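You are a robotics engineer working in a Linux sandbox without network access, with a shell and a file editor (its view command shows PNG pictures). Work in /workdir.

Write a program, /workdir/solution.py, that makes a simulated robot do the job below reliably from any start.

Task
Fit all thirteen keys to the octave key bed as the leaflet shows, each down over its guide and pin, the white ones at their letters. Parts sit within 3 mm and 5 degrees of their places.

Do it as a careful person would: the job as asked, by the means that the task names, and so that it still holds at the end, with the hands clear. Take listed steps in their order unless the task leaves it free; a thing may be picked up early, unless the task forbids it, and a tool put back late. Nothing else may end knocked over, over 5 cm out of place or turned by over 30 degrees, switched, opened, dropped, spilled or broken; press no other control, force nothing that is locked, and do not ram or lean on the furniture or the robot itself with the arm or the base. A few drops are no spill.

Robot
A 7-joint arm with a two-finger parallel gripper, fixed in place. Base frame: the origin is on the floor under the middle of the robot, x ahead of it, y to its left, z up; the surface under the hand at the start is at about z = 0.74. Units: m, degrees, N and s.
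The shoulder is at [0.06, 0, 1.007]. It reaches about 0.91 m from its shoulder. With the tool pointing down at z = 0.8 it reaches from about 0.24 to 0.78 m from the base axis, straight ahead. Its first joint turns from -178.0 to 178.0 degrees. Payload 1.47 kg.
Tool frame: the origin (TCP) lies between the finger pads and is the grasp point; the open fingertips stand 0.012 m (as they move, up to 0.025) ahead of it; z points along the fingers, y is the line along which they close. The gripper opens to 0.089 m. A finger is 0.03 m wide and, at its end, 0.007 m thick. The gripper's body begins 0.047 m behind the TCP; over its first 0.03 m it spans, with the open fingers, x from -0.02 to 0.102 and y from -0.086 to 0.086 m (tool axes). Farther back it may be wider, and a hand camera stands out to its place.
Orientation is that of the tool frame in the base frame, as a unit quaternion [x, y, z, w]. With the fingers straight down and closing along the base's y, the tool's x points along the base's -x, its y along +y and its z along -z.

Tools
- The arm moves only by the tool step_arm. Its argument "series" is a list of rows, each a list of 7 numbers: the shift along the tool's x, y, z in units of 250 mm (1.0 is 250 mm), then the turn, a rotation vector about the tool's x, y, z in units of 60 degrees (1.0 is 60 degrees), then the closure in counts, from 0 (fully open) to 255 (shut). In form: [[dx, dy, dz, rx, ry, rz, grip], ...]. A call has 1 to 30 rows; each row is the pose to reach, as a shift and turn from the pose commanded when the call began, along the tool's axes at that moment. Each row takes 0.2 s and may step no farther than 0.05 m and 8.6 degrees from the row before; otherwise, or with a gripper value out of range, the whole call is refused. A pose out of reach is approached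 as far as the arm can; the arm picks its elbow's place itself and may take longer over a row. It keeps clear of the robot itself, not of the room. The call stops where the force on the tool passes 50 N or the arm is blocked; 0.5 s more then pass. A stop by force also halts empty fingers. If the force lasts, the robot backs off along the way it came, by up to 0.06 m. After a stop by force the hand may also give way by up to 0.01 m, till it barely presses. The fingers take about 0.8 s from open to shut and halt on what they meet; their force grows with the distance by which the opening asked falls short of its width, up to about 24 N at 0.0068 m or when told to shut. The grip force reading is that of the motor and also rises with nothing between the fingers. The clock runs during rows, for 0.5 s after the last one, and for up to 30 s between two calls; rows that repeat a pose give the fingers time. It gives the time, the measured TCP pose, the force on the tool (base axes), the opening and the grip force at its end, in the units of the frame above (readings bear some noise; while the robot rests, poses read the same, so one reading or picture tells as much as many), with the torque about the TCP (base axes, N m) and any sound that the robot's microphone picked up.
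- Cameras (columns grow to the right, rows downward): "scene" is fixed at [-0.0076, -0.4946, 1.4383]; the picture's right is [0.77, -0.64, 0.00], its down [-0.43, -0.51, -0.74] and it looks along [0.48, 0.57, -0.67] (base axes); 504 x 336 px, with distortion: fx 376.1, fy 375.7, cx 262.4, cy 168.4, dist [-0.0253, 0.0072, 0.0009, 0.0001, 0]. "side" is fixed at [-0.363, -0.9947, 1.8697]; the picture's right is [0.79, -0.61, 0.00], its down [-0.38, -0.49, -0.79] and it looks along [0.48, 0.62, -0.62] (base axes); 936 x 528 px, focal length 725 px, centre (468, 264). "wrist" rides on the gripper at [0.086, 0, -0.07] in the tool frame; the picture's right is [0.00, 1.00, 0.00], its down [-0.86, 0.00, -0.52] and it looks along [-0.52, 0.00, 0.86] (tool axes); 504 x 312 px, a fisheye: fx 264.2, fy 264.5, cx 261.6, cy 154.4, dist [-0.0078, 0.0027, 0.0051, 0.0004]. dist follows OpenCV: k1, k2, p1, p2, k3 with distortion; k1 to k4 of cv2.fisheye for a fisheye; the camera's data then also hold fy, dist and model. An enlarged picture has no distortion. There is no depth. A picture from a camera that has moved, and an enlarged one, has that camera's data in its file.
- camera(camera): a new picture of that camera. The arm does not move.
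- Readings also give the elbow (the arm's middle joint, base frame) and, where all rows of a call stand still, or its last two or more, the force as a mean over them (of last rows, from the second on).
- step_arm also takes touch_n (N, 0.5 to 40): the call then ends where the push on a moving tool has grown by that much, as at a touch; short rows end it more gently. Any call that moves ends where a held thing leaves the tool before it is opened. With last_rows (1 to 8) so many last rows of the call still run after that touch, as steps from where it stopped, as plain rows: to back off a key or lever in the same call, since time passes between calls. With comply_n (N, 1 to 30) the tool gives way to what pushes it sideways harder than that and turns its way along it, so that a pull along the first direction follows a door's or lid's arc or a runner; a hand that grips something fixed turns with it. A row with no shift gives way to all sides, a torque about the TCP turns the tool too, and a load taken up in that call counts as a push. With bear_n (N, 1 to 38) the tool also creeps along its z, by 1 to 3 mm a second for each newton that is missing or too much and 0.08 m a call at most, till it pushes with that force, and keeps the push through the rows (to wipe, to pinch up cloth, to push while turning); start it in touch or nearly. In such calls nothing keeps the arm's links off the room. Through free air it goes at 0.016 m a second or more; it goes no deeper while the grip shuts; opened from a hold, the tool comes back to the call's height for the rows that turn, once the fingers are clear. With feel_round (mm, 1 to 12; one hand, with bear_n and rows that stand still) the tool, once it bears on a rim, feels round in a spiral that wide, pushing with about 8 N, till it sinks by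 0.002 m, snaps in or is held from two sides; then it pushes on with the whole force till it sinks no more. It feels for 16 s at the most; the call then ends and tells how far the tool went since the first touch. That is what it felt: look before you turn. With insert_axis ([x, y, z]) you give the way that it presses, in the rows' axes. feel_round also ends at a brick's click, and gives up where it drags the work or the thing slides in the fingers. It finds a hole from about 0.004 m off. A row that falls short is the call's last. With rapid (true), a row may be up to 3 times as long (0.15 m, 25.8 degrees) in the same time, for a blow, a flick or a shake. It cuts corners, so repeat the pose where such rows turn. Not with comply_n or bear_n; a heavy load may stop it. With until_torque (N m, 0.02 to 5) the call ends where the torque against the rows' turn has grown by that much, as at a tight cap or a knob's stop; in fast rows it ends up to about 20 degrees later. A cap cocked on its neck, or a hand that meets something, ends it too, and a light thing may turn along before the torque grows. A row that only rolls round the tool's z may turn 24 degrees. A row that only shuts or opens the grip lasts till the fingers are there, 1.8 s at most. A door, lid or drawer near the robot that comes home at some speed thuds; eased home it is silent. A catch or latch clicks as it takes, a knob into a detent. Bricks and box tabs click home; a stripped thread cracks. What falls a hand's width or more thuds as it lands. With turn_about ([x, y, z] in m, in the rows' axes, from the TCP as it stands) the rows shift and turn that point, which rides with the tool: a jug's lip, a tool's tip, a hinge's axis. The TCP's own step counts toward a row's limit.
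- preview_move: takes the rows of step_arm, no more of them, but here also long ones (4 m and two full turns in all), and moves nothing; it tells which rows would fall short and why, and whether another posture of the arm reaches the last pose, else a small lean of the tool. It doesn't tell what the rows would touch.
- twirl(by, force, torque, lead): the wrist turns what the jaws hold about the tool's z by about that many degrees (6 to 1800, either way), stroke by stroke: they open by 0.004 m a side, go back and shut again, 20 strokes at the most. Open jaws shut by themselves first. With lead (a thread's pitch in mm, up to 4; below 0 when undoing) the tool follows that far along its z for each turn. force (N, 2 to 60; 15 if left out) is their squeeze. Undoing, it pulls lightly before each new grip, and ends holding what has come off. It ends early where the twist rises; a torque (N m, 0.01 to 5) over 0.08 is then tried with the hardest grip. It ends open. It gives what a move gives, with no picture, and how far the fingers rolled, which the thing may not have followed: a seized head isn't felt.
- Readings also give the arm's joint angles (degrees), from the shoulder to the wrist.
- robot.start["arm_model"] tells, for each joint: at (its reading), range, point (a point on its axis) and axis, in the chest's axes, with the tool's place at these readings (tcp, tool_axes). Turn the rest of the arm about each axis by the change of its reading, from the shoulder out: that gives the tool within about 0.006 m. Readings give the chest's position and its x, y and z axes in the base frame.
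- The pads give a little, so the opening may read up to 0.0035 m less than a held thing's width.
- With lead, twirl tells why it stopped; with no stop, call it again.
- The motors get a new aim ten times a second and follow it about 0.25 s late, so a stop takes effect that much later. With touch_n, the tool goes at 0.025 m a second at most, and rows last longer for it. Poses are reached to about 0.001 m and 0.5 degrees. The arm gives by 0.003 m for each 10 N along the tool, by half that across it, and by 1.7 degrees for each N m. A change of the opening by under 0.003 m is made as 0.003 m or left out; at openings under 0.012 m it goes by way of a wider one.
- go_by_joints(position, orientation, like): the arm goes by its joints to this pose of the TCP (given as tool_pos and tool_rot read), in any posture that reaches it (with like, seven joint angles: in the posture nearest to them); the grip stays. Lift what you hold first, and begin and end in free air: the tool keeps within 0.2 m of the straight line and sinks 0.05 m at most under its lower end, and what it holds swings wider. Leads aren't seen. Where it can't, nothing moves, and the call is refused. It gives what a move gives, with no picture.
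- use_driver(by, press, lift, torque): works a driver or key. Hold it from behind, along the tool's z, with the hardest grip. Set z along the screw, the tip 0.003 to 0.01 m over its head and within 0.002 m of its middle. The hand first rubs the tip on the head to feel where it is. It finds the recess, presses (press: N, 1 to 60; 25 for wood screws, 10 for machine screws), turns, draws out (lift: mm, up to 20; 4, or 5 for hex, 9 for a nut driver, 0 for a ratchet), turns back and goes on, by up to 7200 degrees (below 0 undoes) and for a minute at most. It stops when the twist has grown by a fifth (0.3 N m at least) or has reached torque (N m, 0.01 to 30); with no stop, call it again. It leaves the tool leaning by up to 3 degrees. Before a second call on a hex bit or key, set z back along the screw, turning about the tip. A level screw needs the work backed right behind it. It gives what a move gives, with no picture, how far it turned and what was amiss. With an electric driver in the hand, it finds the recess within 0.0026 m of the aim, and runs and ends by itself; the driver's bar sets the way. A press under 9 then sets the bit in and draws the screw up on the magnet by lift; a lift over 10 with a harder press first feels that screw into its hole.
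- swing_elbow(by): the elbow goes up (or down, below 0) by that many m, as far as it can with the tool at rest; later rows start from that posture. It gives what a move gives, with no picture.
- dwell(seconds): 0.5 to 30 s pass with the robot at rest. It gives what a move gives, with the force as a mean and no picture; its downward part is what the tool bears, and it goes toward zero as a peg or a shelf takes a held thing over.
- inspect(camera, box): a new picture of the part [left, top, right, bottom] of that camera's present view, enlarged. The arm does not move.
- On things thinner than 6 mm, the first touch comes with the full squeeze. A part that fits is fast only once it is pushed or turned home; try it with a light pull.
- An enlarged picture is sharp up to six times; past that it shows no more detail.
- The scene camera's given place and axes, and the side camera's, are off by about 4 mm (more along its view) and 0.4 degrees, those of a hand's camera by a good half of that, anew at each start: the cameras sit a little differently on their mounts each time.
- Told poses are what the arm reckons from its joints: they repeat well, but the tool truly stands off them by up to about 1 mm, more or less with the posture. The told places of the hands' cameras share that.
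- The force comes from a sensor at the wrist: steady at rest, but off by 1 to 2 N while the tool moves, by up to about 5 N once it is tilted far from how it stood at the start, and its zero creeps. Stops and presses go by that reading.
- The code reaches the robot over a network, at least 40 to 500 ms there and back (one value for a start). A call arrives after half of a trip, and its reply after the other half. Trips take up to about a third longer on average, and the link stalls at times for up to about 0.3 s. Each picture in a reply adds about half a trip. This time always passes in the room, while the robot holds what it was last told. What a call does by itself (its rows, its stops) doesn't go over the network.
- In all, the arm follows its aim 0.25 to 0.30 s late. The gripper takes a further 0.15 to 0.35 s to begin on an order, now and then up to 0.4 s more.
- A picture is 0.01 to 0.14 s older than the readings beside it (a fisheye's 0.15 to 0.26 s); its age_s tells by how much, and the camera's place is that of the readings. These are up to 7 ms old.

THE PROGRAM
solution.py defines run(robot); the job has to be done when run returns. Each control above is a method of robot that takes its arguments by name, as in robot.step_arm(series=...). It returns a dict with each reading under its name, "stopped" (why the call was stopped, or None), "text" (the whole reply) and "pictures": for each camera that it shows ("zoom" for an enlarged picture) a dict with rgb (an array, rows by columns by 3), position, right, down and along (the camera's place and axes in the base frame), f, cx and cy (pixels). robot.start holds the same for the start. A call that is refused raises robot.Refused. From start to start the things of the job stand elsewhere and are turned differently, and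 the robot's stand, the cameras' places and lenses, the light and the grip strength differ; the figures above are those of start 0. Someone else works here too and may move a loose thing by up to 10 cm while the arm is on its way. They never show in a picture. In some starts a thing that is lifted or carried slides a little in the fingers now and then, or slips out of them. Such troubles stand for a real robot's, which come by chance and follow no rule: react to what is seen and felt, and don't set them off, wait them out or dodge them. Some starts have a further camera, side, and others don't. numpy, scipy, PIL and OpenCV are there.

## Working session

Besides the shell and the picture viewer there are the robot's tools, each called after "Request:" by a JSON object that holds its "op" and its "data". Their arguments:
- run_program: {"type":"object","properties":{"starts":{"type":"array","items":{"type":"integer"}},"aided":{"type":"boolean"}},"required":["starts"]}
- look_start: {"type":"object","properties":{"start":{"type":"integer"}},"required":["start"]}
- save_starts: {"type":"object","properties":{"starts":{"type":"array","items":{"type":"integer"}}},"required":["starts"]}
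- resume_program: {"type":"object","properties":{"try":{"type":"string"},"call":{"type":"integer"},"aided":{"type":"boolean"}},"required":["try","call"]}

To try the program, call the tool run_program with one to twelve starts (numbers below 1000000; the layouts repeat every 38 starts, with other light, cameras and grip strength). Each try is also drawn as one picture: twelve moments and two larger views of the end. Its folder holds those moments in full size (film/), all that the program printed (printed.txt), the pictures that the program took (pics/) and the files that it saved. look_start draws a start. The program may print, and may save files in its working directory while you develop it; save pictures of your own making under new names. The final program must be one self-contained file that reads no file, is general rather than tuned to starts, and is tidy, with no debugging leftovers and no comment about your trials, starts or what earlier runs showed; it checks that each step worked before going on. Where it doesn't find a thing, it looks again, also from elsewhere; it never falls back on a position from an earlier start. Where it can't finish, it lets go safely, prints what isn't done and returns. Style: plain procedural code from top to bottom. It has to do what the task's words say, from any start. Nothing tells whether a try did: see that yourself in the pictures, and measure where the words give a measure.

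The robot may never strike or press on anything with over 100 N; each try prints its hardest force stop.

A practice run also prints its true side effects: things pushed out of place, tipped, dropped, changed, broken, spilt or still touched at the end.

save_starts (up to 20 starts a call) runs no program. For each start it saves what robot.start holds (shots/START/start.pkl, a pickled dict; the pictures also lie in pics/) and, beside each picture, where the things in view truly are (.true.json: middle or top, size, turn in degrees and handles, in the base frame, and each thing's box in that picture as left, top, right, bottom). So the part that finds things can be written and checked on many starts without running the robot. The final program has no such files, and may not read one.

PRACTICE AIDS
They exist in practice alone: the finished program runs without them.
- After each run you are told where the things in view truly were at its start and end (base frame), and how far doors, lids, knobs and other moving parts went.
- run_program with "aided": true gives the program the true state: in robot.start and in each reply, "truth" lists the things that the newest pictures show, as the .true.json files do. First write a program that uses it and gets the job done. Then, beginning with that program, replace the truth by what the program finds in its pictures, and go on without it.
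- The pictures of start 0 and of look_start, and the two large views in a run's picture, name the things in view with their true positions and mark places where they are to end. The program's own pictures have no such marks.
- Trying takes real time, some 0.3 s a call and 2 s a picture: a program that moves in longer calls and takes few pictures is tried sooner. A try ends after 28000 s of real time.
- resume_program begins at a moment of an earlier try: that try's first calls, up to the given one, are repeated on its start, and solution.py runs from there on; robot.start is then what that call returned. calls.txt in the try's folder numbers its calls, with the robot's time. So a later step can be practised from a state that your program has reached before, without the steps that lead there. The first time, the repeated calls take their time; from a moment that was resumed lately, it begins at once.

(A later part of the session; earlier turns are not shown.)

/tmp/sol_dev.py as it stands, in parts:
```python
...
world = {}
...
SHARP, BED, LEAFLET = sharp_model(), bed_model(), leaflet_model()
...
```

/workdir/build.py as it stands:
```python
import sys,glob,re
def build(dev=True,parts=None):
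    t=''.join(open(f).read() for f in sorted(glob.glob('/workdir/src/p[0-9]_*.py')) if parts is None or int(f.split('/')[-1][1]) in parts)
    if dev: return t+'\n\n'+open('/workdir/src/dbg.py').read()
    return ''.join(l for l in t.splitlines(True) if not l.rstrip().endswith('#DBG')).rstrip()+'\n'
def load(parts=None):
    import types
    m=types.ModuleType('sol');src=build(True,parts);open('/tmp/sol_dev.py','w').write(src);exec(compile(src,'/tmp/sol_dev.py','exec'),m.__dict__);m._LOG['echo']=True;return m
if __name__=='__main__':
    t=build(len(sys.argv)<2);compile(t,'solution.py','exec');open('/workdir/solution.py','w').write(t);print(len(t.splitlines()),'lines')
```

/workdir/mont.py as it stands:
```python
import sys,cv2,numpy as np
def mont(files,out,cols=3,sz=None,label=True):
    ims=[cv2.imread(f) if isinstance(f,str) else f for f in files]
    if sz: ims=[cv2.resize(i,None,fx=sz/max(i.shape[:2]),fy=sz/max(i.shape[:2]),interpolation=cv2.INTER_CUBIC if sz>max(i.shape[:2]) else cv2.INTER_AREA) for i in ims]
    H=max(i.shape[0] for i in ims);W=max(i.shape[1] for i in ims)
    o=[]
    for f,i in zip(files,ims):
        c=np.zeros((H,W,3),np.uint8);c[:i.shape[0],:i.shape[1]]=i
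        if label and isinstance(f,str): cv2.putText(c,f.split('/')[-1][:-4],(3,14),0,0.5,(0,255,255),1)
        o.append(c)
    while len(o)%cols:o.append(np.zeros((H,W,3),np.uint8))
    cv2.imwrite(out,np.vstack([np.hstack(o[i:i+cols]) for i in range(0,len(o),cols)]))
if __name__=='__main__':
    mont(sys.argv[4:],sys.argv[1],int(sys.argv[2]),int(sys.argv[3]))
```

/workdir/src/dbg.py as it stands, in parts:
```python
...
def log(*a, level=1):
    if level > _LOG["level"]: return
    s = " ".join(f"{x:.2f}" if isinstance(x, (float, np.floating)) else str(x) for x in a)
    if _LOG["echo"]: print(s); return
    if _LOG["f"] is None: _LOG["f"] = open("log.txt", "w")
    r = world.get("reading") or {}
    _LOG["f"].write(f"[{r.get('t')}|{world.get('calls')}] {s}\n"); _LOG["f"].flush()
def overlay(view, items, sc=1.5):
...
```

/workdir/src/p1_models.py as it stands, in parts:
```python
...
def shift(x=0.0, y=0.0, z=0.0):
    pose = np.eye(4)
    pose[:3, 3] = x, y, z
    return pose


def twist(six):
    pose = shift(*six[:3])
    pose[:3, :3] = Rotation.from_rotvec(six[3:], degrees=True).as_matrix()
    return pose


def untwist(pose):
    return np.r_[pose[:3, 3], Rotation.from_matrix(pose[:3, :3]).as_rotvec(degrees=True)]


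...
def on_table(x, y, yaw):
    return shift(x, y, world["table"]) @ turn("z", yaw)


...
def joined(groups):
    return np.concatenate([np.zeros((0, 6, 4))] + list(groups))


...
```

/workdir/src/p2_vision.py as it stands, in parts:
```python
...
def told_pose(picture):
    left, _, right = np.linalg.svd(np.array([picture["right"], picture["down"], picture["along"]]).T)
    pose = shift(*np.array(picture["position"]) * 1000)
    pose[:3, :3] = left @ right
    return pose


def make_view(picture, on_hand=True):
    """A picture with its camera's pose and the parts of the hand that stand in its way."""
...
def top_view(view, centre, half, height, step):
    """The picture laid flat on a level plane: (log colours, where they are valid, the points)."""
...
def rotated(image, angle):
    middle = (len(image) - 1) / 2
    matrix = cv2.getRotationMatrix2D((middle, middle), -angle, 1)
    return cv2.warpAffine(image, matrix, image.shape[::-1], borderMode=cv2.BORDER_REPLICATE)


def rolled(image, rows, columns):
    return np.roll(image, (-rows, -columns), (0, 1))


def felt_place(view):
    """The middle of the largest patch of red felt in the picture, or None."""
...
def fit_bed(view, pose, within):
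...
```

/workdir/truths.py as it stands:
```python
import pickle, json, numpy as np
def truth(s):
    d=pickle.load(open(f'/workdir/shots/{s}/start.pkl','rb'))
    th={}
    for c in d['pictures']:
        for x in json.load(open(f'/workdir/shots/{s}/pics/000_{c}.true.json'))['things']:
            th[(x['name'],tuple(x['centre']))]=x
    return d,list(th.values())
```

```bash
cd /workdir && cat src/p2_vision.py && cat /tmp/t.py && cat solution.py && ls runs src tmp
```

```text
# ---------------------------------------------------------------- pictures

def told_pose(picture):
    left, _, right = np.linalg.svd(np.array([picture["right"], picture["down"], picture["along"]]).T)
    pose = shift(*np.array(picture["position"]) * 1000)
    pose[:3, :3] = left @ right
    return pose


def make_view(picture, on_hand=True):
    """A picture with its camera's pose and the parts of the hand that stand in its way."""
    view = {"lens": picture, "rgb": np.asarray(picture["rgb"], np.float32), "told": told_pose(picture)}
    view["camera"], view["hand"], view["held"], view["slopes"] = view["told"], joined([]), joined([]), {}
    view["log"] = np.log(view["rgb"] + 15)
    view["smooth"] = np.sqrt(cv2.GaussianBlur(view["rgb"], (0, 0), 0.6) + 25)
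    if on_hand:
        view["camera"] = view["told"] @ world["eye"]
        view["tool"] = view["told"] @ inv(world["mount"])
        view["hand"] = finger_solids(view["tool"], opening_now())
        if world["held"]:
            view["held"] = placed_at(view["tool"] @ world["held"]["pose"], world["held"]["model"]["solids"])
    return view


def finger_solids(tool, opening):
    return placed_at(tool, [box(*limits) - [0, 0, 0, 1.2] for limits in finger_boxes(opening)])


def opening_now():
    return world["reading"]["opening"] * 1000


def project(lens, points):
    """Pixels of points given in the camera's frame."""
    x, y, z = points[..., 0], points[..., 1], points[..., 2]
    k = lens.get("dist")
    if lens.get("model") == "fisheye":
        off = np.hypot(x, y) + 1e-9
        angle = np.arctan2(off, z)
        square = angle * angle
        scale = angle * (1 + square * (k[0] + square * (k[1] + square * (k[2] + square * k[3])))) / off
        x, y = x * scale, y * scale
    else:
        x, y = x / np.maximum(z, 1), y / np.maximum(z, 1)
        if k is not None:
            square = np.minimum(x * x + y * y, 2)
            scale = 1 + square * (k[0] + square * (k[1] + square * k[4]))
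            x, y = (x * scale + 2 * k[2] * x * y + k[3] * (square + 2 * x * x),
                    y * scale + 2 * k[3] * x * y + k[2] * (square + 2 * y * y))
    return np.stack([lens["f"] * x + lens["cx"], lens.get("fy", lens["f"]) * y + lens["cy"]], -1)


def pixels(view, points):
    return project(view["lens"], apply(inv(view["camera"]), points))


def in_frame(lens, spots, margin=3):
    rows, columns = np.shape(lens["rgb"])[:2]
    return ((spots > margin) & (spots < (columns - 1 - margin, rows - 1 - margin))).all(-1)


def sample(image, spots, how=cv2.INTER_LINEAR):
    """The image's values at a 2-d array of pixels."""
    spots = spots.astype(np.float32)
    return np.concatenate([cv2.remap(image, part[..., 0], part[..., 1], how, borderMode=cv2.BORDER_REPLICATE)
                           for part in np.array_split(spots, len(spots) // 30000 + 1)])


def colours(view, points):
    return sample(view["rgb"], pixels(view, points)[None])[0]


def top_view(view, centre, half, height, step):
    """The picture laid flat on a level plane: (log colours, where they are valid, the points)."""
    offsets = spread(half, step)
    points = grid(centre[0] + offsets, centre[1] + offsets, (world["table"] + height,))
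    spots = pixels(view, points).reshape(len(offsets), len(offsets), 2)
    points = points.reshape(len(offsets), len(offsets), 3)
    coarse = points[::4, ::4]
    hidden = blocked(coarse.reshape(-1, 3), view["camera"][:3, 3], view["hand"], -1).reshape(coarse.shape[:2])
    hidden = hidden.repeat(4, 0).repeat(4, 1)[:len(offsets), :len(offsets)]
    return sample(view["log"], spots), in_frame(view["lens"], spots, 1) & ~hidden, points


# ---------------------------------------------------------------- fitting a model to edges

def seen_edges(view, model, pose, solids):
    """The model's visible edge samples: points, pixels, unit normals, and pixels per twist of the pose."""
    to_camera = inv(view["camera"]) @ pose
    eye = inv(to_camera)[:3, 3]
    points, along = model["edges"][:, :3], model["edges"][:, 3:]
    keep = in_frame(view["lens"], project(view["lens"], apply(to_camera, points)))
    keep &= ~blocked(points, eye, model["solids"])
    if model["outer_only"] is not None:
        sight = points - eye
        aside = np.cross(sight, along)
        aside *= 0.12 / norm(aside, axis=1, keepdims=True)
        sides = [blocked(points + sight + sign * aside, eye, model["solids"], 0) for sign in (-1, 1)]
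        keep &= ~model["outer_only"] | (sides[0] != sides[1])
    keep[keep] = ~blocked(apply(pose, points[keep]), view["camera"][:3, 3], joined([solids, view["hand"]]))
    points, along = points[keep], along[keep]
    spots = project(view["lens"], apply(to_camera, points))
    per_mm = np.stack([project(view["lens"], apply(to_camera, points + 0.01 * axis)) - spots
                       for axis in np.eye(3)], -1) / 0.01
    tangent = (per_mm @ along[:, :, None])[..., 0]
    normal = tangent[:, ::-1] * (-1, 1) / (norm(tangent, axis=1, keepdims=True) + 1e-9)
    per_degree = np.radians(np.cross(points[:, None], per_mm))
    return points, spots, normal, np.concatenate([per_mm, per_degree], -1)


def slopes(view, blur):
    """The colour structure tensor of the picture, scaled so that a step reads as its height squared."""
    if blur not in view["slopes"]:
        image = cv2.GaussianBlur(view["log"], (0, 0), blur) * (blur + 0.5) * 2.5 / 8
        dx, dy = cv2.Sobel(image, -1, 1, 0), cv2.Sobel(image, -1, 0, 1)
        view["slopes"][blur] = np.stack([(dx * dx).mean(-1), (dx * dy).mean(-1), (dy * dy).mean(-1)], -1)
    return view["slopes"][blur]


def search(view, model, pose, twists, step, solids):
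    """Of the poses pose @ twist, spaced about step mm, the one with most edges under it, and its score."""
    _, spots, normal, motion = seen_edges(view, model, pose, solids)
    if len(spots) < 20:
        return pose, 0.0
    scale = np.median(norm(motion[:, :, :3], 2, axis=(1, 2)))
    blur = max(0.75, round(2 * scale * step) / 4)
    moved = spots + (twists @ motion.reshape(-1, 6).T).reshape(len(twists), -1, 2)
    xx, xy, yy = np.moveaxis(sample(slopes(view, blur), moved), -1, 0)
    nx, ny = normal.astype(np.float32).T
    across = np.maximum(xx * nx * nx + 2 * xy * nx * ny + yy * ny * ny, 0)
    strength = np.maximum(np.sqrt(across) - np.sqrt(np.maximum(xx + yy - across, 0)), 0)
    scores = (strength / (strength + 0.3)).mean(1)
    best = int(np.argmax(scores))
    return pose @ twist(twists[best]), float(scores[best])


def nearest_edges(view, spots, normal, reach):
    """For each sample, how many pixels along its normal the picture's edge lies, and a weight for it."""
    steps = np.arange(-reach - 1, reach + 1.01, 0.25)
    profile = sample(view["smooth"], spots[:, None] + steps[:, None] * normal[:, None], cv2.INTER_CUBIC)
    slope, steps = norm(profile[:, 4:] - profile[:, :-4], axis=-1), steps[2:-2]
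    before, here, after = slope[:, :-2], slope[:, 1:-1], slope[:, 2:]
    peaks = here * (here >= before) * (here > after) * np.exp(-0.5 * (steps[1:-1] / reach) ** 2)
    at = np.arange(len(spots)), np.argmax(peaks, 1)
    offset = steps[1:-1][at[1]] + 0.125 * np.clip(
        (before[at] - after[at]) / (before[at] - 2 * here[at] + after[at] - 1e-9), -1, 1)
    return offset, np.clip((here[at] - 0.15) / 0.6, 0, 1) * (peaks[at] > 0)


def refine(view, model, pose, freedom, solids, reaches=(3, 2, 1.5, 1.25)):
    """Draw the pose onto the picture's edges; freedom is how far each part of its twist may be off.

    Returns the pose, the share of visible samples that lie on an edge, and their number.
    """
    start, stiffness = pose, 1 / np.array(freedom, float) ** 2
    for reach in reaches:
        _, spots, normal, motion = seen_edges(view, model, pose, solids)
        if len(spots) < 20:
            return pose, 0.0, len(spots)
        offset, weight = nearest_edges(view, spots, normal, reach)
        rates = (normal[:, None] @ motion)[:, 0]
        gone, change = untwist(inv(start) @ pose), np.zeros(6)
        for _ in range(4):
            trust = weight / (1 + ((offset - rates @ change) / (0.3 * reach)) ** 2) / 0.6 ** 2
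            change = np.linalg.solve(rates.T @ (rates * trust[:, None]) + np.diag(stiffness),
                                     rates.T @ (trust * offset) - stiffness * gone)
        pose = pose @ twist(change)
    support = np.mean((abs(offset - rates @ change) < 0.75) & (weight > 0.15))
    return pose, float(support), len(spots)


def level_twists(across, along, angle, step, radius):
    """Twists in a thing's own x-y plane; one turn step moves a point at that radius by one step."""
    flat = grid(spread(across, step), spread(along, step), spread(angle, np.degrees(step / radius)))
    return np.c_[flat[:, :2], np.zeros((len(flat), 3)), flat[:, 2]]


ON_TABLE = (10, 10, 0.5, 0.1, 0.1, 5)


# ---------------------------------------------------------------- finding the bed, the leaflet and the wall

def rotated(image, angle):
    middle = (len(image) - 1) / 2
    matrix = cv2.getRotationMatrix2D((middle, middle), -angle, 1)
    return cv2.warpAffine(image, matrix, image.shape[::-1], borderMode=cv2.BORDER_REPLICATE)


def rolled(image, rows, columns):
    return np.roll(image, (-rows, -columns), (0, 1))


def felt_place(view):
    """The middle of the largest patch of red felt in the picture, or None."""
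    image, valid, points = top_view(view, (350, 100), 900, FELT_Z, 4)
    redness = image[..., 0] - image[..., 1] - np.maximum(image[..., 1] - image[..., 2], 0)
    red = cv2.morphologyEx(np.uint8(valid & (redness > 0.42)), cv2.MORPH_OPEN, np.ones((5, 5)))
    count, labels, stats, _ = cv2.connectedComponentsWithStats(red)
    patches = [(stats[i, cv2.CC_STAT_AREA] * 16, points[labels == i].mean(0)) for i in range(1, count)]
    patches = [(area, middle) for area, middle in patches
               if 5000 < area < 45000 and 150 < norm(middle[:2] - SHOULDER[:2]) < 760]
    return max(patches, key=lambda patch: patch[0])[1] if patches else None


def find_bed(view, near, within):
    """The bed's pose, from its dark square rim on the lighter table, or None."""
    image, valid, points = top_view(view, near, within + 190, 28, 2.5)
    light = image[..., 1].copy()
    light[~valid] = np.median(light[valid]) if valid.any() else 0
    guesses = []
    for angle in range(0, 90, 3):
        turned = rotated(light, -angle)
        rows, columns = cv2.blur(turned, (70, 3)), cv2.blur(turned, (3, 70))
        sides = [rolled(rows, 48 * s, 0) - rolled(rows, 42 * s, 0) for s in (-1, 1)]
        sides += [rolled(columns, 0, 48 * s) - rolled(columns, 0, 42 * s) for s in (-1, 1)]
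        score = rotated(np.clip(sides, -0.3, 0.5).sum(0), angle)
        score[norm(points[..., :2] - near[:2], axis=-1) > within] = -9
        at = np.unravel_index(np.argmax(score), score.shape)
        guesses.append((score[at], angle, points[at]))
    _, angle, middle = max(guesses, key=lambda guess: guess[0])
    fits = [fit_bed(view, on_table(*middle[:2], angle + quarter), 8) for quarter in (0, 90, 180, 270)]
    pose, support = max(fits, key=lambda fit: fit[1])
    return pose if support > 0.55 else None


def fit_bed(view, pose, within):
    solids = joined([view["held"]] + [placed_at(pose @ seat["pose"], seat["model"]["solids"])
                                      for seat in world["fitted"]])
    if within > 3:
        pose, _ = search(view, BED, pose, level_twists(within, within, 3, 1.6, 110), 1.6, solids)
    pose, _ = search(view, BED, pose, level_twists(2, 2, 0.8, 0.5, 110), 0.5, solids)
    freedom = (5, 5, world["doubt"], 0.12, 0.12, 2)
    reaches = (4, 3, 2, 1.5, 1.25) if world["doubt"] > 1 else (2, 1.5, 1.25)
    pose, support, count = refine(view, BED, pose, freedom, solids, reaches)
    return pose, support * (count > 80)


def table_frame():
    """A frame at the bed whose x points across the table, away from the robot."""
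    bed = world["bed"]
    yaw = heading(bed[:, 0])
    return on_table(*bed[:2, 3], yaw + 90 * round((heading(bed[:3, 3] - SHOULDER) - yaw) / 90))


def find_leaflet(views, close_views):
    """The leaflet's pose, from its two rows of four dark pictures on white, or None."""
    frame = table_frame()
    places = grid(np.arange(110, 420, 10), spread(260, 10), (0,))
    best = (0.0, None)
    for angle in spread(33, 3):
        spots = apply(turn("z", angle - 90), LEAFLET["spots"])
        total, count = np.zeros((len(places), 8)), np.zeros((len(places), 8))
        for view in views:
            at = pixels(view, apply(frame, places[:, None] + spots))
            light = sample(cv2.GaussianBlur(view["log"][..., 1:].mean(-1), (0, 0), 1.2), at).reshape(-1, 8, 10)
            seen = in_frame(view["lens"], at).reshape(-1, 8, 10).all(-1)
            contrast = np.sort(light[..., 4:], -1)[..., 1] - light[..., :4].mean(-1)
            total += seen * np.clip(contrast, -0.3, 0.3)
            count += seen
        score = (total / np.maximum(count, 1)).sum(1)
        if score.max() > best[0]:
            best = score.max(), frame @ shift(*places[np.argmax(score)]) @ turn("z", angle - 90)
    score, pose = best
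    log("leaflet score", score)  #DBG
    if score < 0.8:
        return None
    for view in views + close_views:
        fitted, _ = search(view, LEAFLET, pose, level_twists(9, 9, 3, 1.5, 200), 1.5, joined([]))
        fitted, support, count = refine(view, LEAFLET, fitted, (5, 5, 0.5, 0.1, 0.1, 1), joined([]))
        log("leaflet fit", support, count, untwist(inv(pose) @ fitted))  #DBG
        if support > 0.6 and count > 90:
            pose = fitted
    return pose


def find_wall(views):
    """The wall along the table's left side, where the wood's warm colour ends, as a solid, or None."""
    frame = table_frame()
    along, offsets = np.arange(-150, 260, 8), np.arange(100, 640, 2)
    best = (0.0, None)
    for angle in spread(21, 0.75):
        line = frame @ turn("z", angle)
        points = apply(line, grid(offsets, along, (0,))[:, [1, 0, 2]])
        total, count = np.zeros(len(offsets)), np.zeros(len(offsets))
        for view in views:
            spots = pixels(view, points).reshape(len(offsets), len(along), 2)
            colour, seen = sample(view["log"], spots), in_frame(view["lens"], spots)
            warmth = cv2.blur(colour[..., 0] - colour[..., 2], (1, 3))
            drop = np.minimum(rolled(warmth, -2, 0), rolled(warmth, -12, 0)) - np.maximum(
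                rolled(warmth, 2, 0), rolled(warmth, 25, 0))
            seen &= rolled(seen, -12, 0) & rolled(seen, 25, 0)
            total += (np.tanh(drop / 0.4) * seen).sum(1)
            count += seen.sum(1)
        score = (total / np.maximum(count, len(along)))[12:-25]
        if score.max() > best[0]:
            best = score.max(), line @ shift(0, offsets[12 + np.argmax(score)])
    log("wall score", best[0])  #DBG
    return placed_at(best[1], box(-2000, 2000, 0, 500, -800, 2000)) if best[0] > 0.2 else None


# ---------------------------------------------------------------- finding keys

def bar_guesses(view):
    """Long light and dark bars on the table: (is light, x, y, heading of the bar)."""
    camera = view["camera"]
    height = camera[2, 3] - world["table"]
    lens = view["lens"]
    ray = camera[:3, :3] @ ((lens["rgb"].shape[1] / 2 - lens["cx"]) / lens["f"],
                            (lens["rgb"].shape[0] / 2 - lens["cy"]) / lens["f"], 1)
    centre = camera[:3, 3] - ray * height / min(ray[2], -0.3)
    image, valid, points = top_view(view, centre, min(0.95 * height, 420), 18, 2)
    found = []
    for light, channel, third in ((True, image[..., 2], 21), (False, -image[..., 0], 13)):
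        channel = np.where(valid, channel, np.median(channel[valid])).astype(np.float32)
        scores = []
        for angle in range(0, 180, 4):
            strip = cv2.blur(rotated(channel, -angle), (3, third))
            flanks = [np.min([rolled(strip, 0, s * k) for k in (7, 9, 11)], 0) for s in (-1, 1)]
            ridge = strip - np.maximum(*flanks)
            parts = [rolled(ridge, k * third, 0) for k in (-1, 0, 1)]
            ends = strip - np.maximum(rolled(strip, 2 * third + 6, 0), rolled(strip, -2 * third - 6, 0))
            scores.append(rotated(np.min(parts, 0) + 0.2 * np.mean(parts, 0) + 0.2 * np.clip(ends, -1, 1), angle))
        score, angles = np.max(scores, 0) * valid, np.argmax(scores, 0) * 4
        for _ in range(14):
            at = np.unravel_index(np.argmax(score), score.shape)
            if score[at] < 0.22:
                break
            found.append((light, *points[at][:2], angles[at]))
            local = apply(inv(on_table(*points[at][:2], angles[at])), points)
            score[(abs(local[..., 0]) < 3.2 * third) & (abs(local[..., 1]) < 15)] = 0
    return found


def dot_colour(view, pose):
    """The colour of a white key's dot, relative to the white beside it."""
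    dot = colours(view, apply(pose, grid((-3, 0, 3), (-65, -62, -59), (KEY_HEIGHT,))))
    white = colours(view, apply(pose, grid((-8.3, 8.3), (-71.5, -69.5, -54, -52), (KEY_HEIGHT,))))
    return np.median(dot, 0) / np.maximum(np.median(white, 0), 1)


def dot_misfits(view, pose):
    colour = dot_colour(view, pose)
    units = np.array(DOT_COLOURS) / norm(DOT_COLOURS, axis=1, keepdims=True)
    return norm(units - colour / (norm(colour) + 1e-9), axis=1)


def looks_right(view, model, pose):
    """Whether the colours at a fitted key are those of that key."""
    if model is SHARP:
        inside = colours(view, apply(pose, grid((0,), spread(36, 6), (15,))))
        around = colours(view, apply(pose, np.vstack([grid((-24, 24), spread(36, 9), (15,)),
                                                      grid((0,), (-70, 70), (15,))])))
        return np.median(inside[:, 0]) < 0.85 * np.median(around[:, 0])
    misfits = dot_misfits(view, pose)
    return misfits[model["white"]] < min(misfits.min() + 1e-6, 0.25)


def fit_key(view, model, pose, within, solids):
    """Fit a key that stands on the table near that pose: (pose, score)."""
    if within > 4:
        pose, _ = search(view, model, pose, level_twists(min(within, 9), within, 5, 1.8, 60), 1.8, solids)
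    pose, _ = search(view, model, pose, level_twists(2.4, 2.4, 1.8, 0.6, 60), 0.6, solids)
    pose, support, count = refine(view, model, pose, ON_TABLE, solids, (2, 1.5, 1.25))
    ends = apply(pose, [(0, s * model["half_length"], 15) for s in (-1, 1)])
    whole = in_frame(view["lens"], pixels(view, ends)).all() and not blocked(
        ends, view["camera"][:3, 3], view["hand"]).any()
    return pose, support * whole * looks_right(view, model, pose)


def keys_in(view):
    """The keys that stand upright on the table in this picture."""
    fixed = joined([placed_at(world[name], model["solids"])
                    for name, model in (("bed", BED), ("leaflet", LEAFLET)) if world[name] is not None])
    found = []
    for light, x, y, angle in bar_guesses(view):
        middle = np.array([[x, y, world["table"] + 18]])
        if gap(middle, fixed)[0] < 2 or blocked(middle, view["camera"][:3, 3], fixed)[0]:
            continue
        fits = []
        for yaw in (angle - 90, angle + 90):
            pose, models = on_table(x, y, yaw), [SHARP]
            if light:
                rough = [search(view, WHITES[i], pose @ shift(-WHITES[i]["hole"][0]),
                                level_twists(4, 16, 4, 2, 60), 2, fixed) for i in (0, 1, 2, 7)]
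                pose = max(rough, key=lambda fit: fit[1])[0]
                misfits = dot_misfits(view, pose)
                models = [model for model, misfit in zip(WHITES, misfits) if misfit < min(misfits.min() + 0.04, 0.3)]
            fits += [(model, *fit_key(view, model, pose, 5 if light else 14, fixed)) for model in models]
        log("bar", light, x, y, angle, [(f[0]["name"], round(f[2], 2)) for f in fits], level=2)  #DBG
        if fits:
            model, pose, score = max(fits, key=lambda fit: fit[2])
            if score > 0.6:
                found.append({"model": model, "pose": pose, "score": score})
    return found


import sys,time; sys.path.insert(0,'/workdir')
from build import load
m=load();globals().update({k:v for k,v in m.__dict__.items() if not k.startswith('__')})
from truths import truth
from mont import mont
def reset(): world.update(table=740.,bed=None,leaflet=None,loose=[],fitted=[],held=None,eye=np.eye(4),doubt=5.,reading={'opening':.0888})
reset()
bad=[]
for s in range(38):
    d,th=truth(s);b=np.array([x for x in th if 'bed' in x['name']][0]['centre'])*1000
    p=felt_place(make_view(d['pictures']['scene'],False))
    bad.append(None if p is None else int(norm(p[:2]-b[:2])))
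print(bad)
for s in (5,22,31,35):
    reset();d,th=truth(s)
    L={l['name']:l for l in pickle.load(open(f'runs/008_start{s}/log.pkl','rb'))}
    Ms=[inv(shift(*l['tool'][:3,3]*999)@l['tool'])@told_pose(l['pic']) for k,l in L.items() if 'over' in k];world['mount']=Ms[0]
    print(s,np.round([untwist(M) for M in Ms],2).mean(0),np.std([untwist(M) for M in Ms],0))
    if s==5: world['eye']=twist([0.64,-2.1,-5.27,-0.07,0.03,0.08])
    V={k:make_view(l['pic']) for k,l in L.items() if 'hand' not in k}
    t=time.time();p=felt_place(V['over0']);world['bed']=find_bed(V['survey0'],p,90)
    b=[x for x in th if 'bed' in x['name']][0];print('bed',untwist(world['bed']),b['centre'],b['yaw'],time.time()-t)
    t=time.time();world['leaflet']=find_leaflet([V['over2'],V['over3']],[V['survey2'],V['survey3']]);print(untwist(world['leaflet']@shift(0,96.5)),time.time()-t)
    t=time.time();w=find_wall([V['over3'],V['over4']]);print(w[0,2],time.time()-t)
    for i in range(5):
        t=time.time();ks=keys_in(V[f'survey{i}']);o=[]
        for k in ks:
            x=min((x for x in th if x['name'].endswith(' key')),key=lambda x:norm(np.array(x['centre'][:2])*1000-k['pose'][:2,3]))
            ok=x['name'].startswith(k['model']['name'].lower()+' ')
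            o.append(f"{k['model']['name']}{'' if ok else '!!'} {k['score']:.2f} {norm(np.array(x['centre'][:2])*1000-k['pose'][:2,3]):.0f} {wrap(heading(k['pose'][:,0])-x['yaw']):.0f}")
        print(i,f'{time.time()-t:.1f}s',' | '.join(o))
import numpy as np, cv2, pickle
from scipy.spatial.transform import Rotation as Rot
S={}
LOG=[]
def T_(R=np.eye(3),p=(0,0,0)):
    T=np.eye(4);T[:3,:3]=R;T[:3,3]=p;return T
def rot(ax,a): return T_(Rot.from_euler(ax,a,degrees=True).as_matrix())
def tr(x=0,y=0,z=0): return T_(p=(x,y,z))
def down(p,yaw):
    "tool x along yaw"
    return tr(*p)@rot('z',yaw)@rot('x',180)
def tool(r=None):
    r=r or S['r']
    return T_(Rot.from_quat(r['tool_rot']).as_matrix(),r['tool_pos'])
def campose(c):
    R=np.array([c['right'],c['down'],c['along']]).T
    u,_,v=np.linalg.svd(R); return T_(u@v,c['position'])
def init(robot):
    S['r']=robot.start;S['robot']=robot;S['grip']=0
    S['wrist']=robot.start['pictures']['wrist']
    S['mount']=np.linalg.inv(tool())@campose(S['wrist'])
def err(T):
    D=np.linalg.inv(T)@tool()
    return np.round(D[:3,3]*1000,2),np.round(Rot.from_matrix(D[:3,:3]).as_rotvec(degrees=True),2)
def move(T,grip=None,step=0.04,hold=1,say=True,**kw):
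    if grip is not None:S['grip']=grip
    D=np.linalg.inv(tool())@T
    d=D[:3,3];w=Rot.from_matrix(D[:3,:3]).as_rotvec(degrees=True)
    n=int(max(np.linalg.norm(d)/step,np.linalg.norm(w)/8))+1
    rows=[list(d*k/n/0.25)+list(w*k/n/60)+[S['grip']] for k in range(1,n+1)]
    rows+=[rows[-1]]*hold
    r=S['robot'].step_arm(series=[[float(x) for x in q] for q in rows[:30]],**kw);S['r']=r
    if say: print('move t',r['t'],'err',*err(T),'q',r['joint angles'],'F',r['contact_force'],'op',r['opening'],r['gripper_force'],r['stopped'])
    return r
def joints(T,like=None):
    kw={} if like is None else {'like':[float(x) for x in like]}
    r=S['robot'].go_by_joints(position=[float(x) for x in T[:3,3]],orientation=[float(x) for x in Rot.from_matrix(T[:3,:3]).as_quat()],**kw);S['r']=r
    print('joints t',r['t'],'err',*err(T),'q',r['joint angles'],r['stopped'])
    return r
def fish(P):
    C=np.linalg.inv(tool()@S['mount']);Q=np.array(P)@C[:3,:3].T+C[:3,3]
    c=S['wrist'];r=np.hypot(Q[:,0],Q[:,1]);th=np.arctan2(r,Q[:,2]);k=c['dist']
    td=th*(1+k[0]*th**2+k[1]*th**4+k[2]*th**6+k[3]*th**8)
    return np.stack([c['f']*td*Q[:,0]/r+c['cx'],c['fy']*td*Q[:,1]/r+c['cy']],1)
def zoom(P,name,m=6,box=None):
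    if box is None:
        uv=fish(P);lo=uv.min(0)-m;hi=uv.max(0)+m
        box=[max(lo[0],0),max(lo[1],0),min(hi[0],504),min(hi[1],312)]
    box=[int(b) for b in box]
    try:r=S['robot'].inspect(camera='wrist',box=box)
    except S['robot'].Refused as e:
        print('refused',name,box,e);return
    z=r['pictures']['zoom'];print(name,box,z['f'],z['cx'],z['cy'],z['rgb'].shape)
    LOG.append(dict(name=name,pic=z,tool=tool(),mount=S['mount'],opening=S['r']['opening'],truth=r.get('truth')))
    return z
def shot(name,cam='wrist'):
    r=S['robot'].camera(camera=cam);z=r['pictures'][cam]
    LOG.append(dict(name=name,pic=z,tool=tool(),mount=S['mount'],opening=S['r']['opening'],truth=r.get('truth')))
    return r
def save(): pickle.dump(LOG,open('log.pkl','wb'))
def thing(name,k=0,r=None):
    t=[x for x in (r or S['robot'].start)['truth'] if x['name']==name][k]
    return tr(t['centre'][0],t['centre'][1],0.74)@rot('z',t['yaw'])
def pts(T,P): return np.array(P,float)@T[:3,:3].T+T[:3,3]
def corners(x,y,z): return [[a,b,c] for a in x for b in y for c in z]
def run(robot):
    init(robot)
    B=thing('octave key bed');b=B[:3,3]
    az=np.degrees(np.arctan2(b[1],b[0]-.06));y=np.degrees(np.arctan2(B[1,0],B[0,0]));a=y+90*np.round((az-y)/90)
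    F=tr(*b)@rot('z',a)
    p=tool()[:3,3].copy();p[2]=1.13
    move(T_(tool()[:3,:3],p),say=False)
    for i,(u,v) in enumerate([(0,0),(-.1,-.23),(.13,-.23),(.13,.23),(-.1,.23)]):
        c=pts(F,[[u-.06,v,0]])[0]
        azc=np.degrees(np.arctan2(c[1],c[0]-.06))
        T=down((c[0],c[1],1.11),a)@rot('y',31)
        if i==0:
            joints(down((c[0],c[1],1.13),a),[azc,0,0,90,0,90,0])
        move(T)
        shot(f'over{i}')
        zoom(None,f'survey{i}',box=[135,5,388,250])
    if abs(robot.start['tool_pos'][0]-0.4545)<1e-4:
        sc=campose(robot.start['pictures']['scene']);c=robot.start['pictures']['scene']
        p=np.array([0.42,-0.33,1.02]);v=np.degrees(np.arctan2(p[1]-sc[1,3],p[0]-sc[0,3]))
        for j,(yaw,g) in enumerate(((v-90,170),(v,170),(v,0))):
            move(down(p,yaw)@(rot('x',-35) if j==0 else rot('y',-35)),grip=g,hold=5)
            Q=pts(np.linalg.inv(sc)@tool(),corners((-.06,.12),(-.09,.09),(-.25,.03)))
            uv=Q[:,:2]/Q[:,2:]*c['f']+[c['cx'],c['cy']]
            box=[int(x) for x in np.clip(np.r_[uv.min(0),uv.max(0)],0,[504,336,504,336])]
            r=robot.inspect(camera='scene',box=box)
            LOG.append(dict(name=f'hand{j}',pic=r['pictures']['zoom'],tool=tool()))
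        for rows in ([[0,0,0.1,0,0,0,0]],[[0,0,0.1,0,0,0,0],[2,0,0.1,0,0,0,0]],[[0,0,0,0,0,2,0],[0,0,0,0,0,4,0],[0,0,0,0,0,5,0]]):
            r=robot.preview_move(series=rows);print(r)
    save()
runs:
002_start1
004_start5
005_start5
006_start5
007_start5
008_start22
008_start31
008_start35
008_start5

src:
dbg.py
explib.py
fitlib.py
p1_models.py
p2_vision.py

tmp:
bedfit.pkl
m.png
m2.png
scene_0.png
scene_12.png
scene_24.png
scene_36.png
wrist_0.png
wrist_12.png
wrist_24.png
wrist_36.png
```

```bash
cd /workdir && cat > /tmp/t2.py <<'E'
import sys,time; sys.path.insert(0,'/workdir')
from build import load
m=load();globals().update({k:v for k,v in m.__dict__.items() if not k.startswith('__')})
from truths import truth
from mont import mont
def reset(): world.update(table=740.,bed=None,leaflet=None,loose=[],fitted=[],held=None,eye=np.eye(4),doubt=5.,reading={'opening':.0888})
ims=[]
for s in (5,22):
    reset();d,th=truth(s)
    L={l['name']:l for l in pickle.load(open(f'runs/008_start{s}/log.pkl','rb'))}
    Ms=[inv(shift(*l['tool'][:3,3]*999)@l['tool'])@told_pose(l['pic']) for k,l in L.items() if 'over' in k];world['mount']=Ms[0]
    if s==5: world['eye']=twist([0.64,-2.1,-5.27,-0.07,0.03,0.08])
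    V={k:make_view(l['pic']) for k,l in L.items() if 'hand' not in k}
    b=[x for x in th if 'bed' in x['name']][0];print(b)
    P=on_table(b['centre'][0]*1000,b['centre'][1]*1000,b['yaw'])
    v=V['survey0']
    print(felt_place(V['over0']))
    p,su=fit_bed(v,P,8);print(untwist(inv(P)@p),su)
    ims+=[overlay(v,[(BED,p,joined([]))])]
    image, valid, points = top_view(v, P[:3,3], 280, 28, 2.5)
    ims+=[cv2.resize(np.uint8(np.clip(np.exp(image)-15,0,255))[:,:,::-1],(756,756))]
cv2.imwrite('tmp/m.png',np.vstack([np.hstack(ims[:2]),np.hstack(ims[2:])]))
E
python3 /tmp/t2.py
```

```text
{'name': 'octave key bed', 'centre': [0.498, 0.022, 0.762], 'size': [0.219, 0.223, 0.045], 'yaw': -88.0, 'tilt': 0, 'foot_top_z': [0.74, 0.785], 'box': [380, 228, 504, 320]}
[487.4   20.97 759.8 ]
[ 0.46  0.12  0.22  0.03  0.01 -0.02] 0.962671905697446
{'name': 'octave key bed', 'centre': [0.449, 0.09, 0.762], 'size': [0.219, 0.223, 0.045], 'yaw': -84.0, 'tilt': 0, 'foot_top_z': [0.74, 0.785], 'box': [388, 235, 514, 326]}
[443.86  85.23 759.8 ]
[ 3.47  4.13  4.85  0.06 -0.03 -0.11] 0.9607072691552063
```

View /workdir/tmp/m.png

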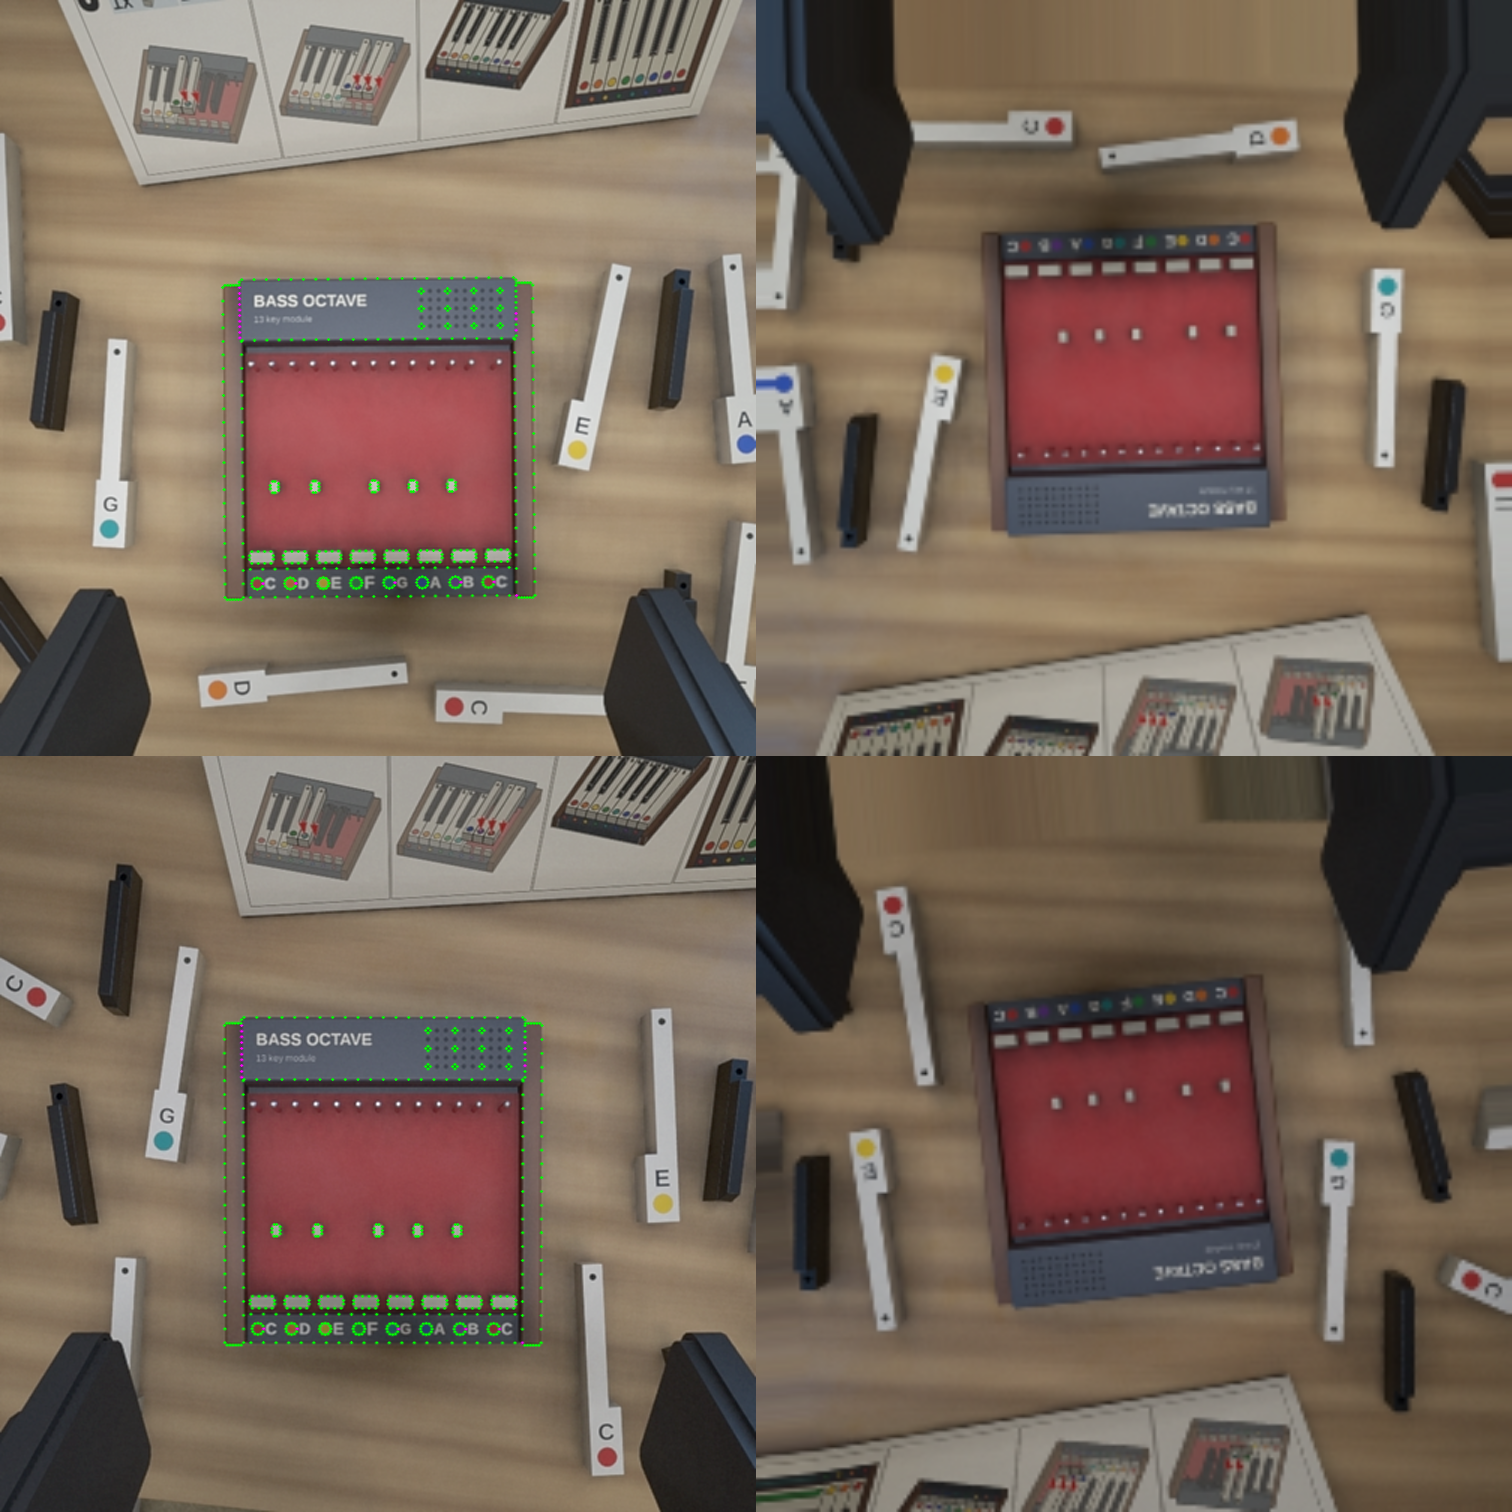

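```bash
cd /workdir && sed -i 's/cv2.getRotationMatrix2D((middle, middle), -angle, 1)/cv2.getRotationMatrix2D((middle, middle), float(angle), 1)/' src/p2_vision.py && python3 /tmp/t.py
```

```text
[4, 9, 14, 7, 18, 8, 5, 11, 2, 21, 13, 18, 8, 2, 7, 7, 6, 5, 3, 1, 23, 16, 19, 20, 14, 9, 8, 16, 13, 10, 9, 4, 11, 18, 12, 7, 8, 12]
5 [ 85.67   0.09 -69.55 -24.45 -24.39  87.75] [0.3  0.29 0.13 0.04 0.08 0.02]Traceback (most recent call last):
  File "/tmp/t.py", line 22, in <module>
    b=[x for x in th if 'bed' in x['name']][0];print('bed',untwist(world['bed']),b['centre'],b['yaw'],time.time()-t)
                                                           ~~~~~~~^^^^^^^^^^^^^^
  File "/tmp/sol_dev.py", line 54, in untwist
    return np.r_[pose[:3, 3], Rotation.from_matrix(pose[:3, :3]).as_rotvec(degrees=True)]
                 ~~~~^^^^^^^
TypeError: 'NoneType' object is not subscriptable
```

```bash
cd /workdir && cat > /tmp/t2.py <<'E'
import sys,time; sys.path.insert(0,'/workdir')
from build import load
m=load();globals().update({k:v for k,v in m.__dict__.items() if not k.startswith('__')})
from truths import truth
def reset(): world.update(table=740.,bed=None,leaflet=None,loose=[],fitted=[],held=None,eye=np.eye(4),doubt=5.,reading={'opening':.0888})
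s=5
reset();d,th=truth(s)
L={l['name']:l for l in pickle.load(open(f'runs/008_start{s}/log.pkl','rb'))}
Ms=[inv(shift(*l['tool'][:3,3]*999)@l['tool'])@told_pose(l['pic']) for k,l in L.items() if 'over' in k];world['mount']=Ms[0]
V={k:make_view(l['pic']) for k,l in L.items() if 'hand' not in k}
view=V['survey0'];near=felt_place(V['over0']);within=90
image, valid, points = top_view(view, near, within + 190, 28, 2.5)
light = image[..., 1].copy()
light[~valid] = np.median(light[valid]) if valid.any() else 0
for angle in range(0, 90, 3):
    turned = rotated(light, -angle)
    rows, columns = cv2.blur(turned, (70, 3)), cv2.blur(turned, (3, 70))
    sides = [rolled(rows, 48 * s, 0) - rolled(rows, 42 * s, 0) for s in (-1, 1)]
    sides += [rolled(columns, 0, 48 * s) - rolled(columns, 0, 42 * s) for s in (-1, 1)]
    score = rotated(np.clip(sides, -0.3, 0.5).sum(0), angle)
    score[norm(points[..., :2] - near[:2], axis=-1) > within] = -9
    at = np.unravel_index(np.argmax(score), score.shape)
    print(score[at], angle, points[at])
E
python3 /tmp/t2.py
```

```text
1.1990438 0 [458.84   7.83 768.  ]
1.2707783 3 [451.34  32.83 768.  ]
1.3104306 6 [453.84  30.33 768.  ]
1.228071 9 [453.84  30.33 768.  ]
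1.0435402 12 [453.84  30.33 768.  ]
0.8741962 15 [458.84  22.83 768.  ]
0.8281729 18 [481.34   2.83 768.  ]
0.78184915 21 [481.34   5.33 768.  ]
0.74733233 24 [473.84   5.33 768.  ]
0.7487098 27 [473.84   5.33 768.  ]
0.706534 30 [473.84   7.83 768.  ]
0.639631 33 [476.34  10.33 768.  ]
0.58997107 36 [473.84  17.83 768.  ]
0.55262226 39 [471.34  25.33 768.  ]
0.53207403 42 [481.34  10.33 768.  ]
0.5264671 45 [493.84  22.83 768.  ]
0.50809944 48 [471.34  42.83 768.  ]
0.5059365 51 [448.84  20.33 768.  ]
0.5068264 54 [496.34  25.33 768.  ]
0.5291997 57 [496.34  25.33 768.  ]
0.5460076 60 [516.34  15.33 768.  ]
0.6080133 63 [526.34  10.33 768.  ]
0.6290881 66 [503.84  15.33 768.  ]
0.66952 69 [516.34   7.83 768.  ]
0.77630115 72 [513.84   5.33 768.  ]
0.85706884 75 [458.84  22.83 768.  ]
0.9075599 78 [456.34  20.33 768.  ]
0.9586723 81 [451.34  17.83 768.  ]
1.0210717 84 [448.84  12.83 768.  ]
1.0719519 87 [453.84   7.83 768.  ]
```

```bash
cd /workdir && cat >> /tmp/t2.py <<'E'
print(points.shape, points[0,0],points[-1,-1],near)
i,j=np.unravel_index(np.argmin(norm(points[...,:2]-(498,22),axis=-1)),light.shape)
rows, columns = cv2.blur(light, (70, 3)), cv2.blur(light, (3, 70))
print(rows[i-54:i+55:2,j]);print(columns[i,j-54:j+55:2])
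E
python3 /tmp/t2.py | tail -8
```

```text
0.9586723 81 [451.34  17.83 768.  ]
1.0210717 84 [448.84  12.83 768.  ]
1.0719519 87 [453.84   7.83 768.  ]
(225, 225, 3) [ 206.34 -257.17  768.  ] [766.34 302.83 768.  ] [486.34  22.83 759.8 ]
[4.47 4.43 4.45 4.45 4.35 4.24 4.38 4.4  4.14 4.11 4.61 4.46 4.17 4.22 4.29 4.32 4.34 4.34 4.34 4.39 4.45 4.37 4.33 4.34 4.36 4.38 4.39 4.4  4.4  4.41 4.41 4.4  4.38 4.37 4.35 4.32 4.23 4.28 4.3
 4.31 4.17 4.51 4.69 4.69 4.66 4.74 4.78 4.65 4.6  4.69 4.9  4.98 4.98 4.94 4.92]
[4.98 4.89 4.82 4.83 4.85 4.75 4.66 4.56 4.21 4.23 4.33 4.34 4.32 4.36 4.4  4.39 4.38 4.35 4.35 4.37 4.37 4.35 4.38 4.4  4.39 4.41 4.36 4.4  4.42 4.39 4.39 4.36 4.39 4.42 4.42 4.4  4.4  4.4  4.4
 4.4  4.37 4.39 4.41 4.39 4.36 4.25 4.38 4.68 4.7  4.8  4.9  4.93 4.96 4.97 4.99]
```

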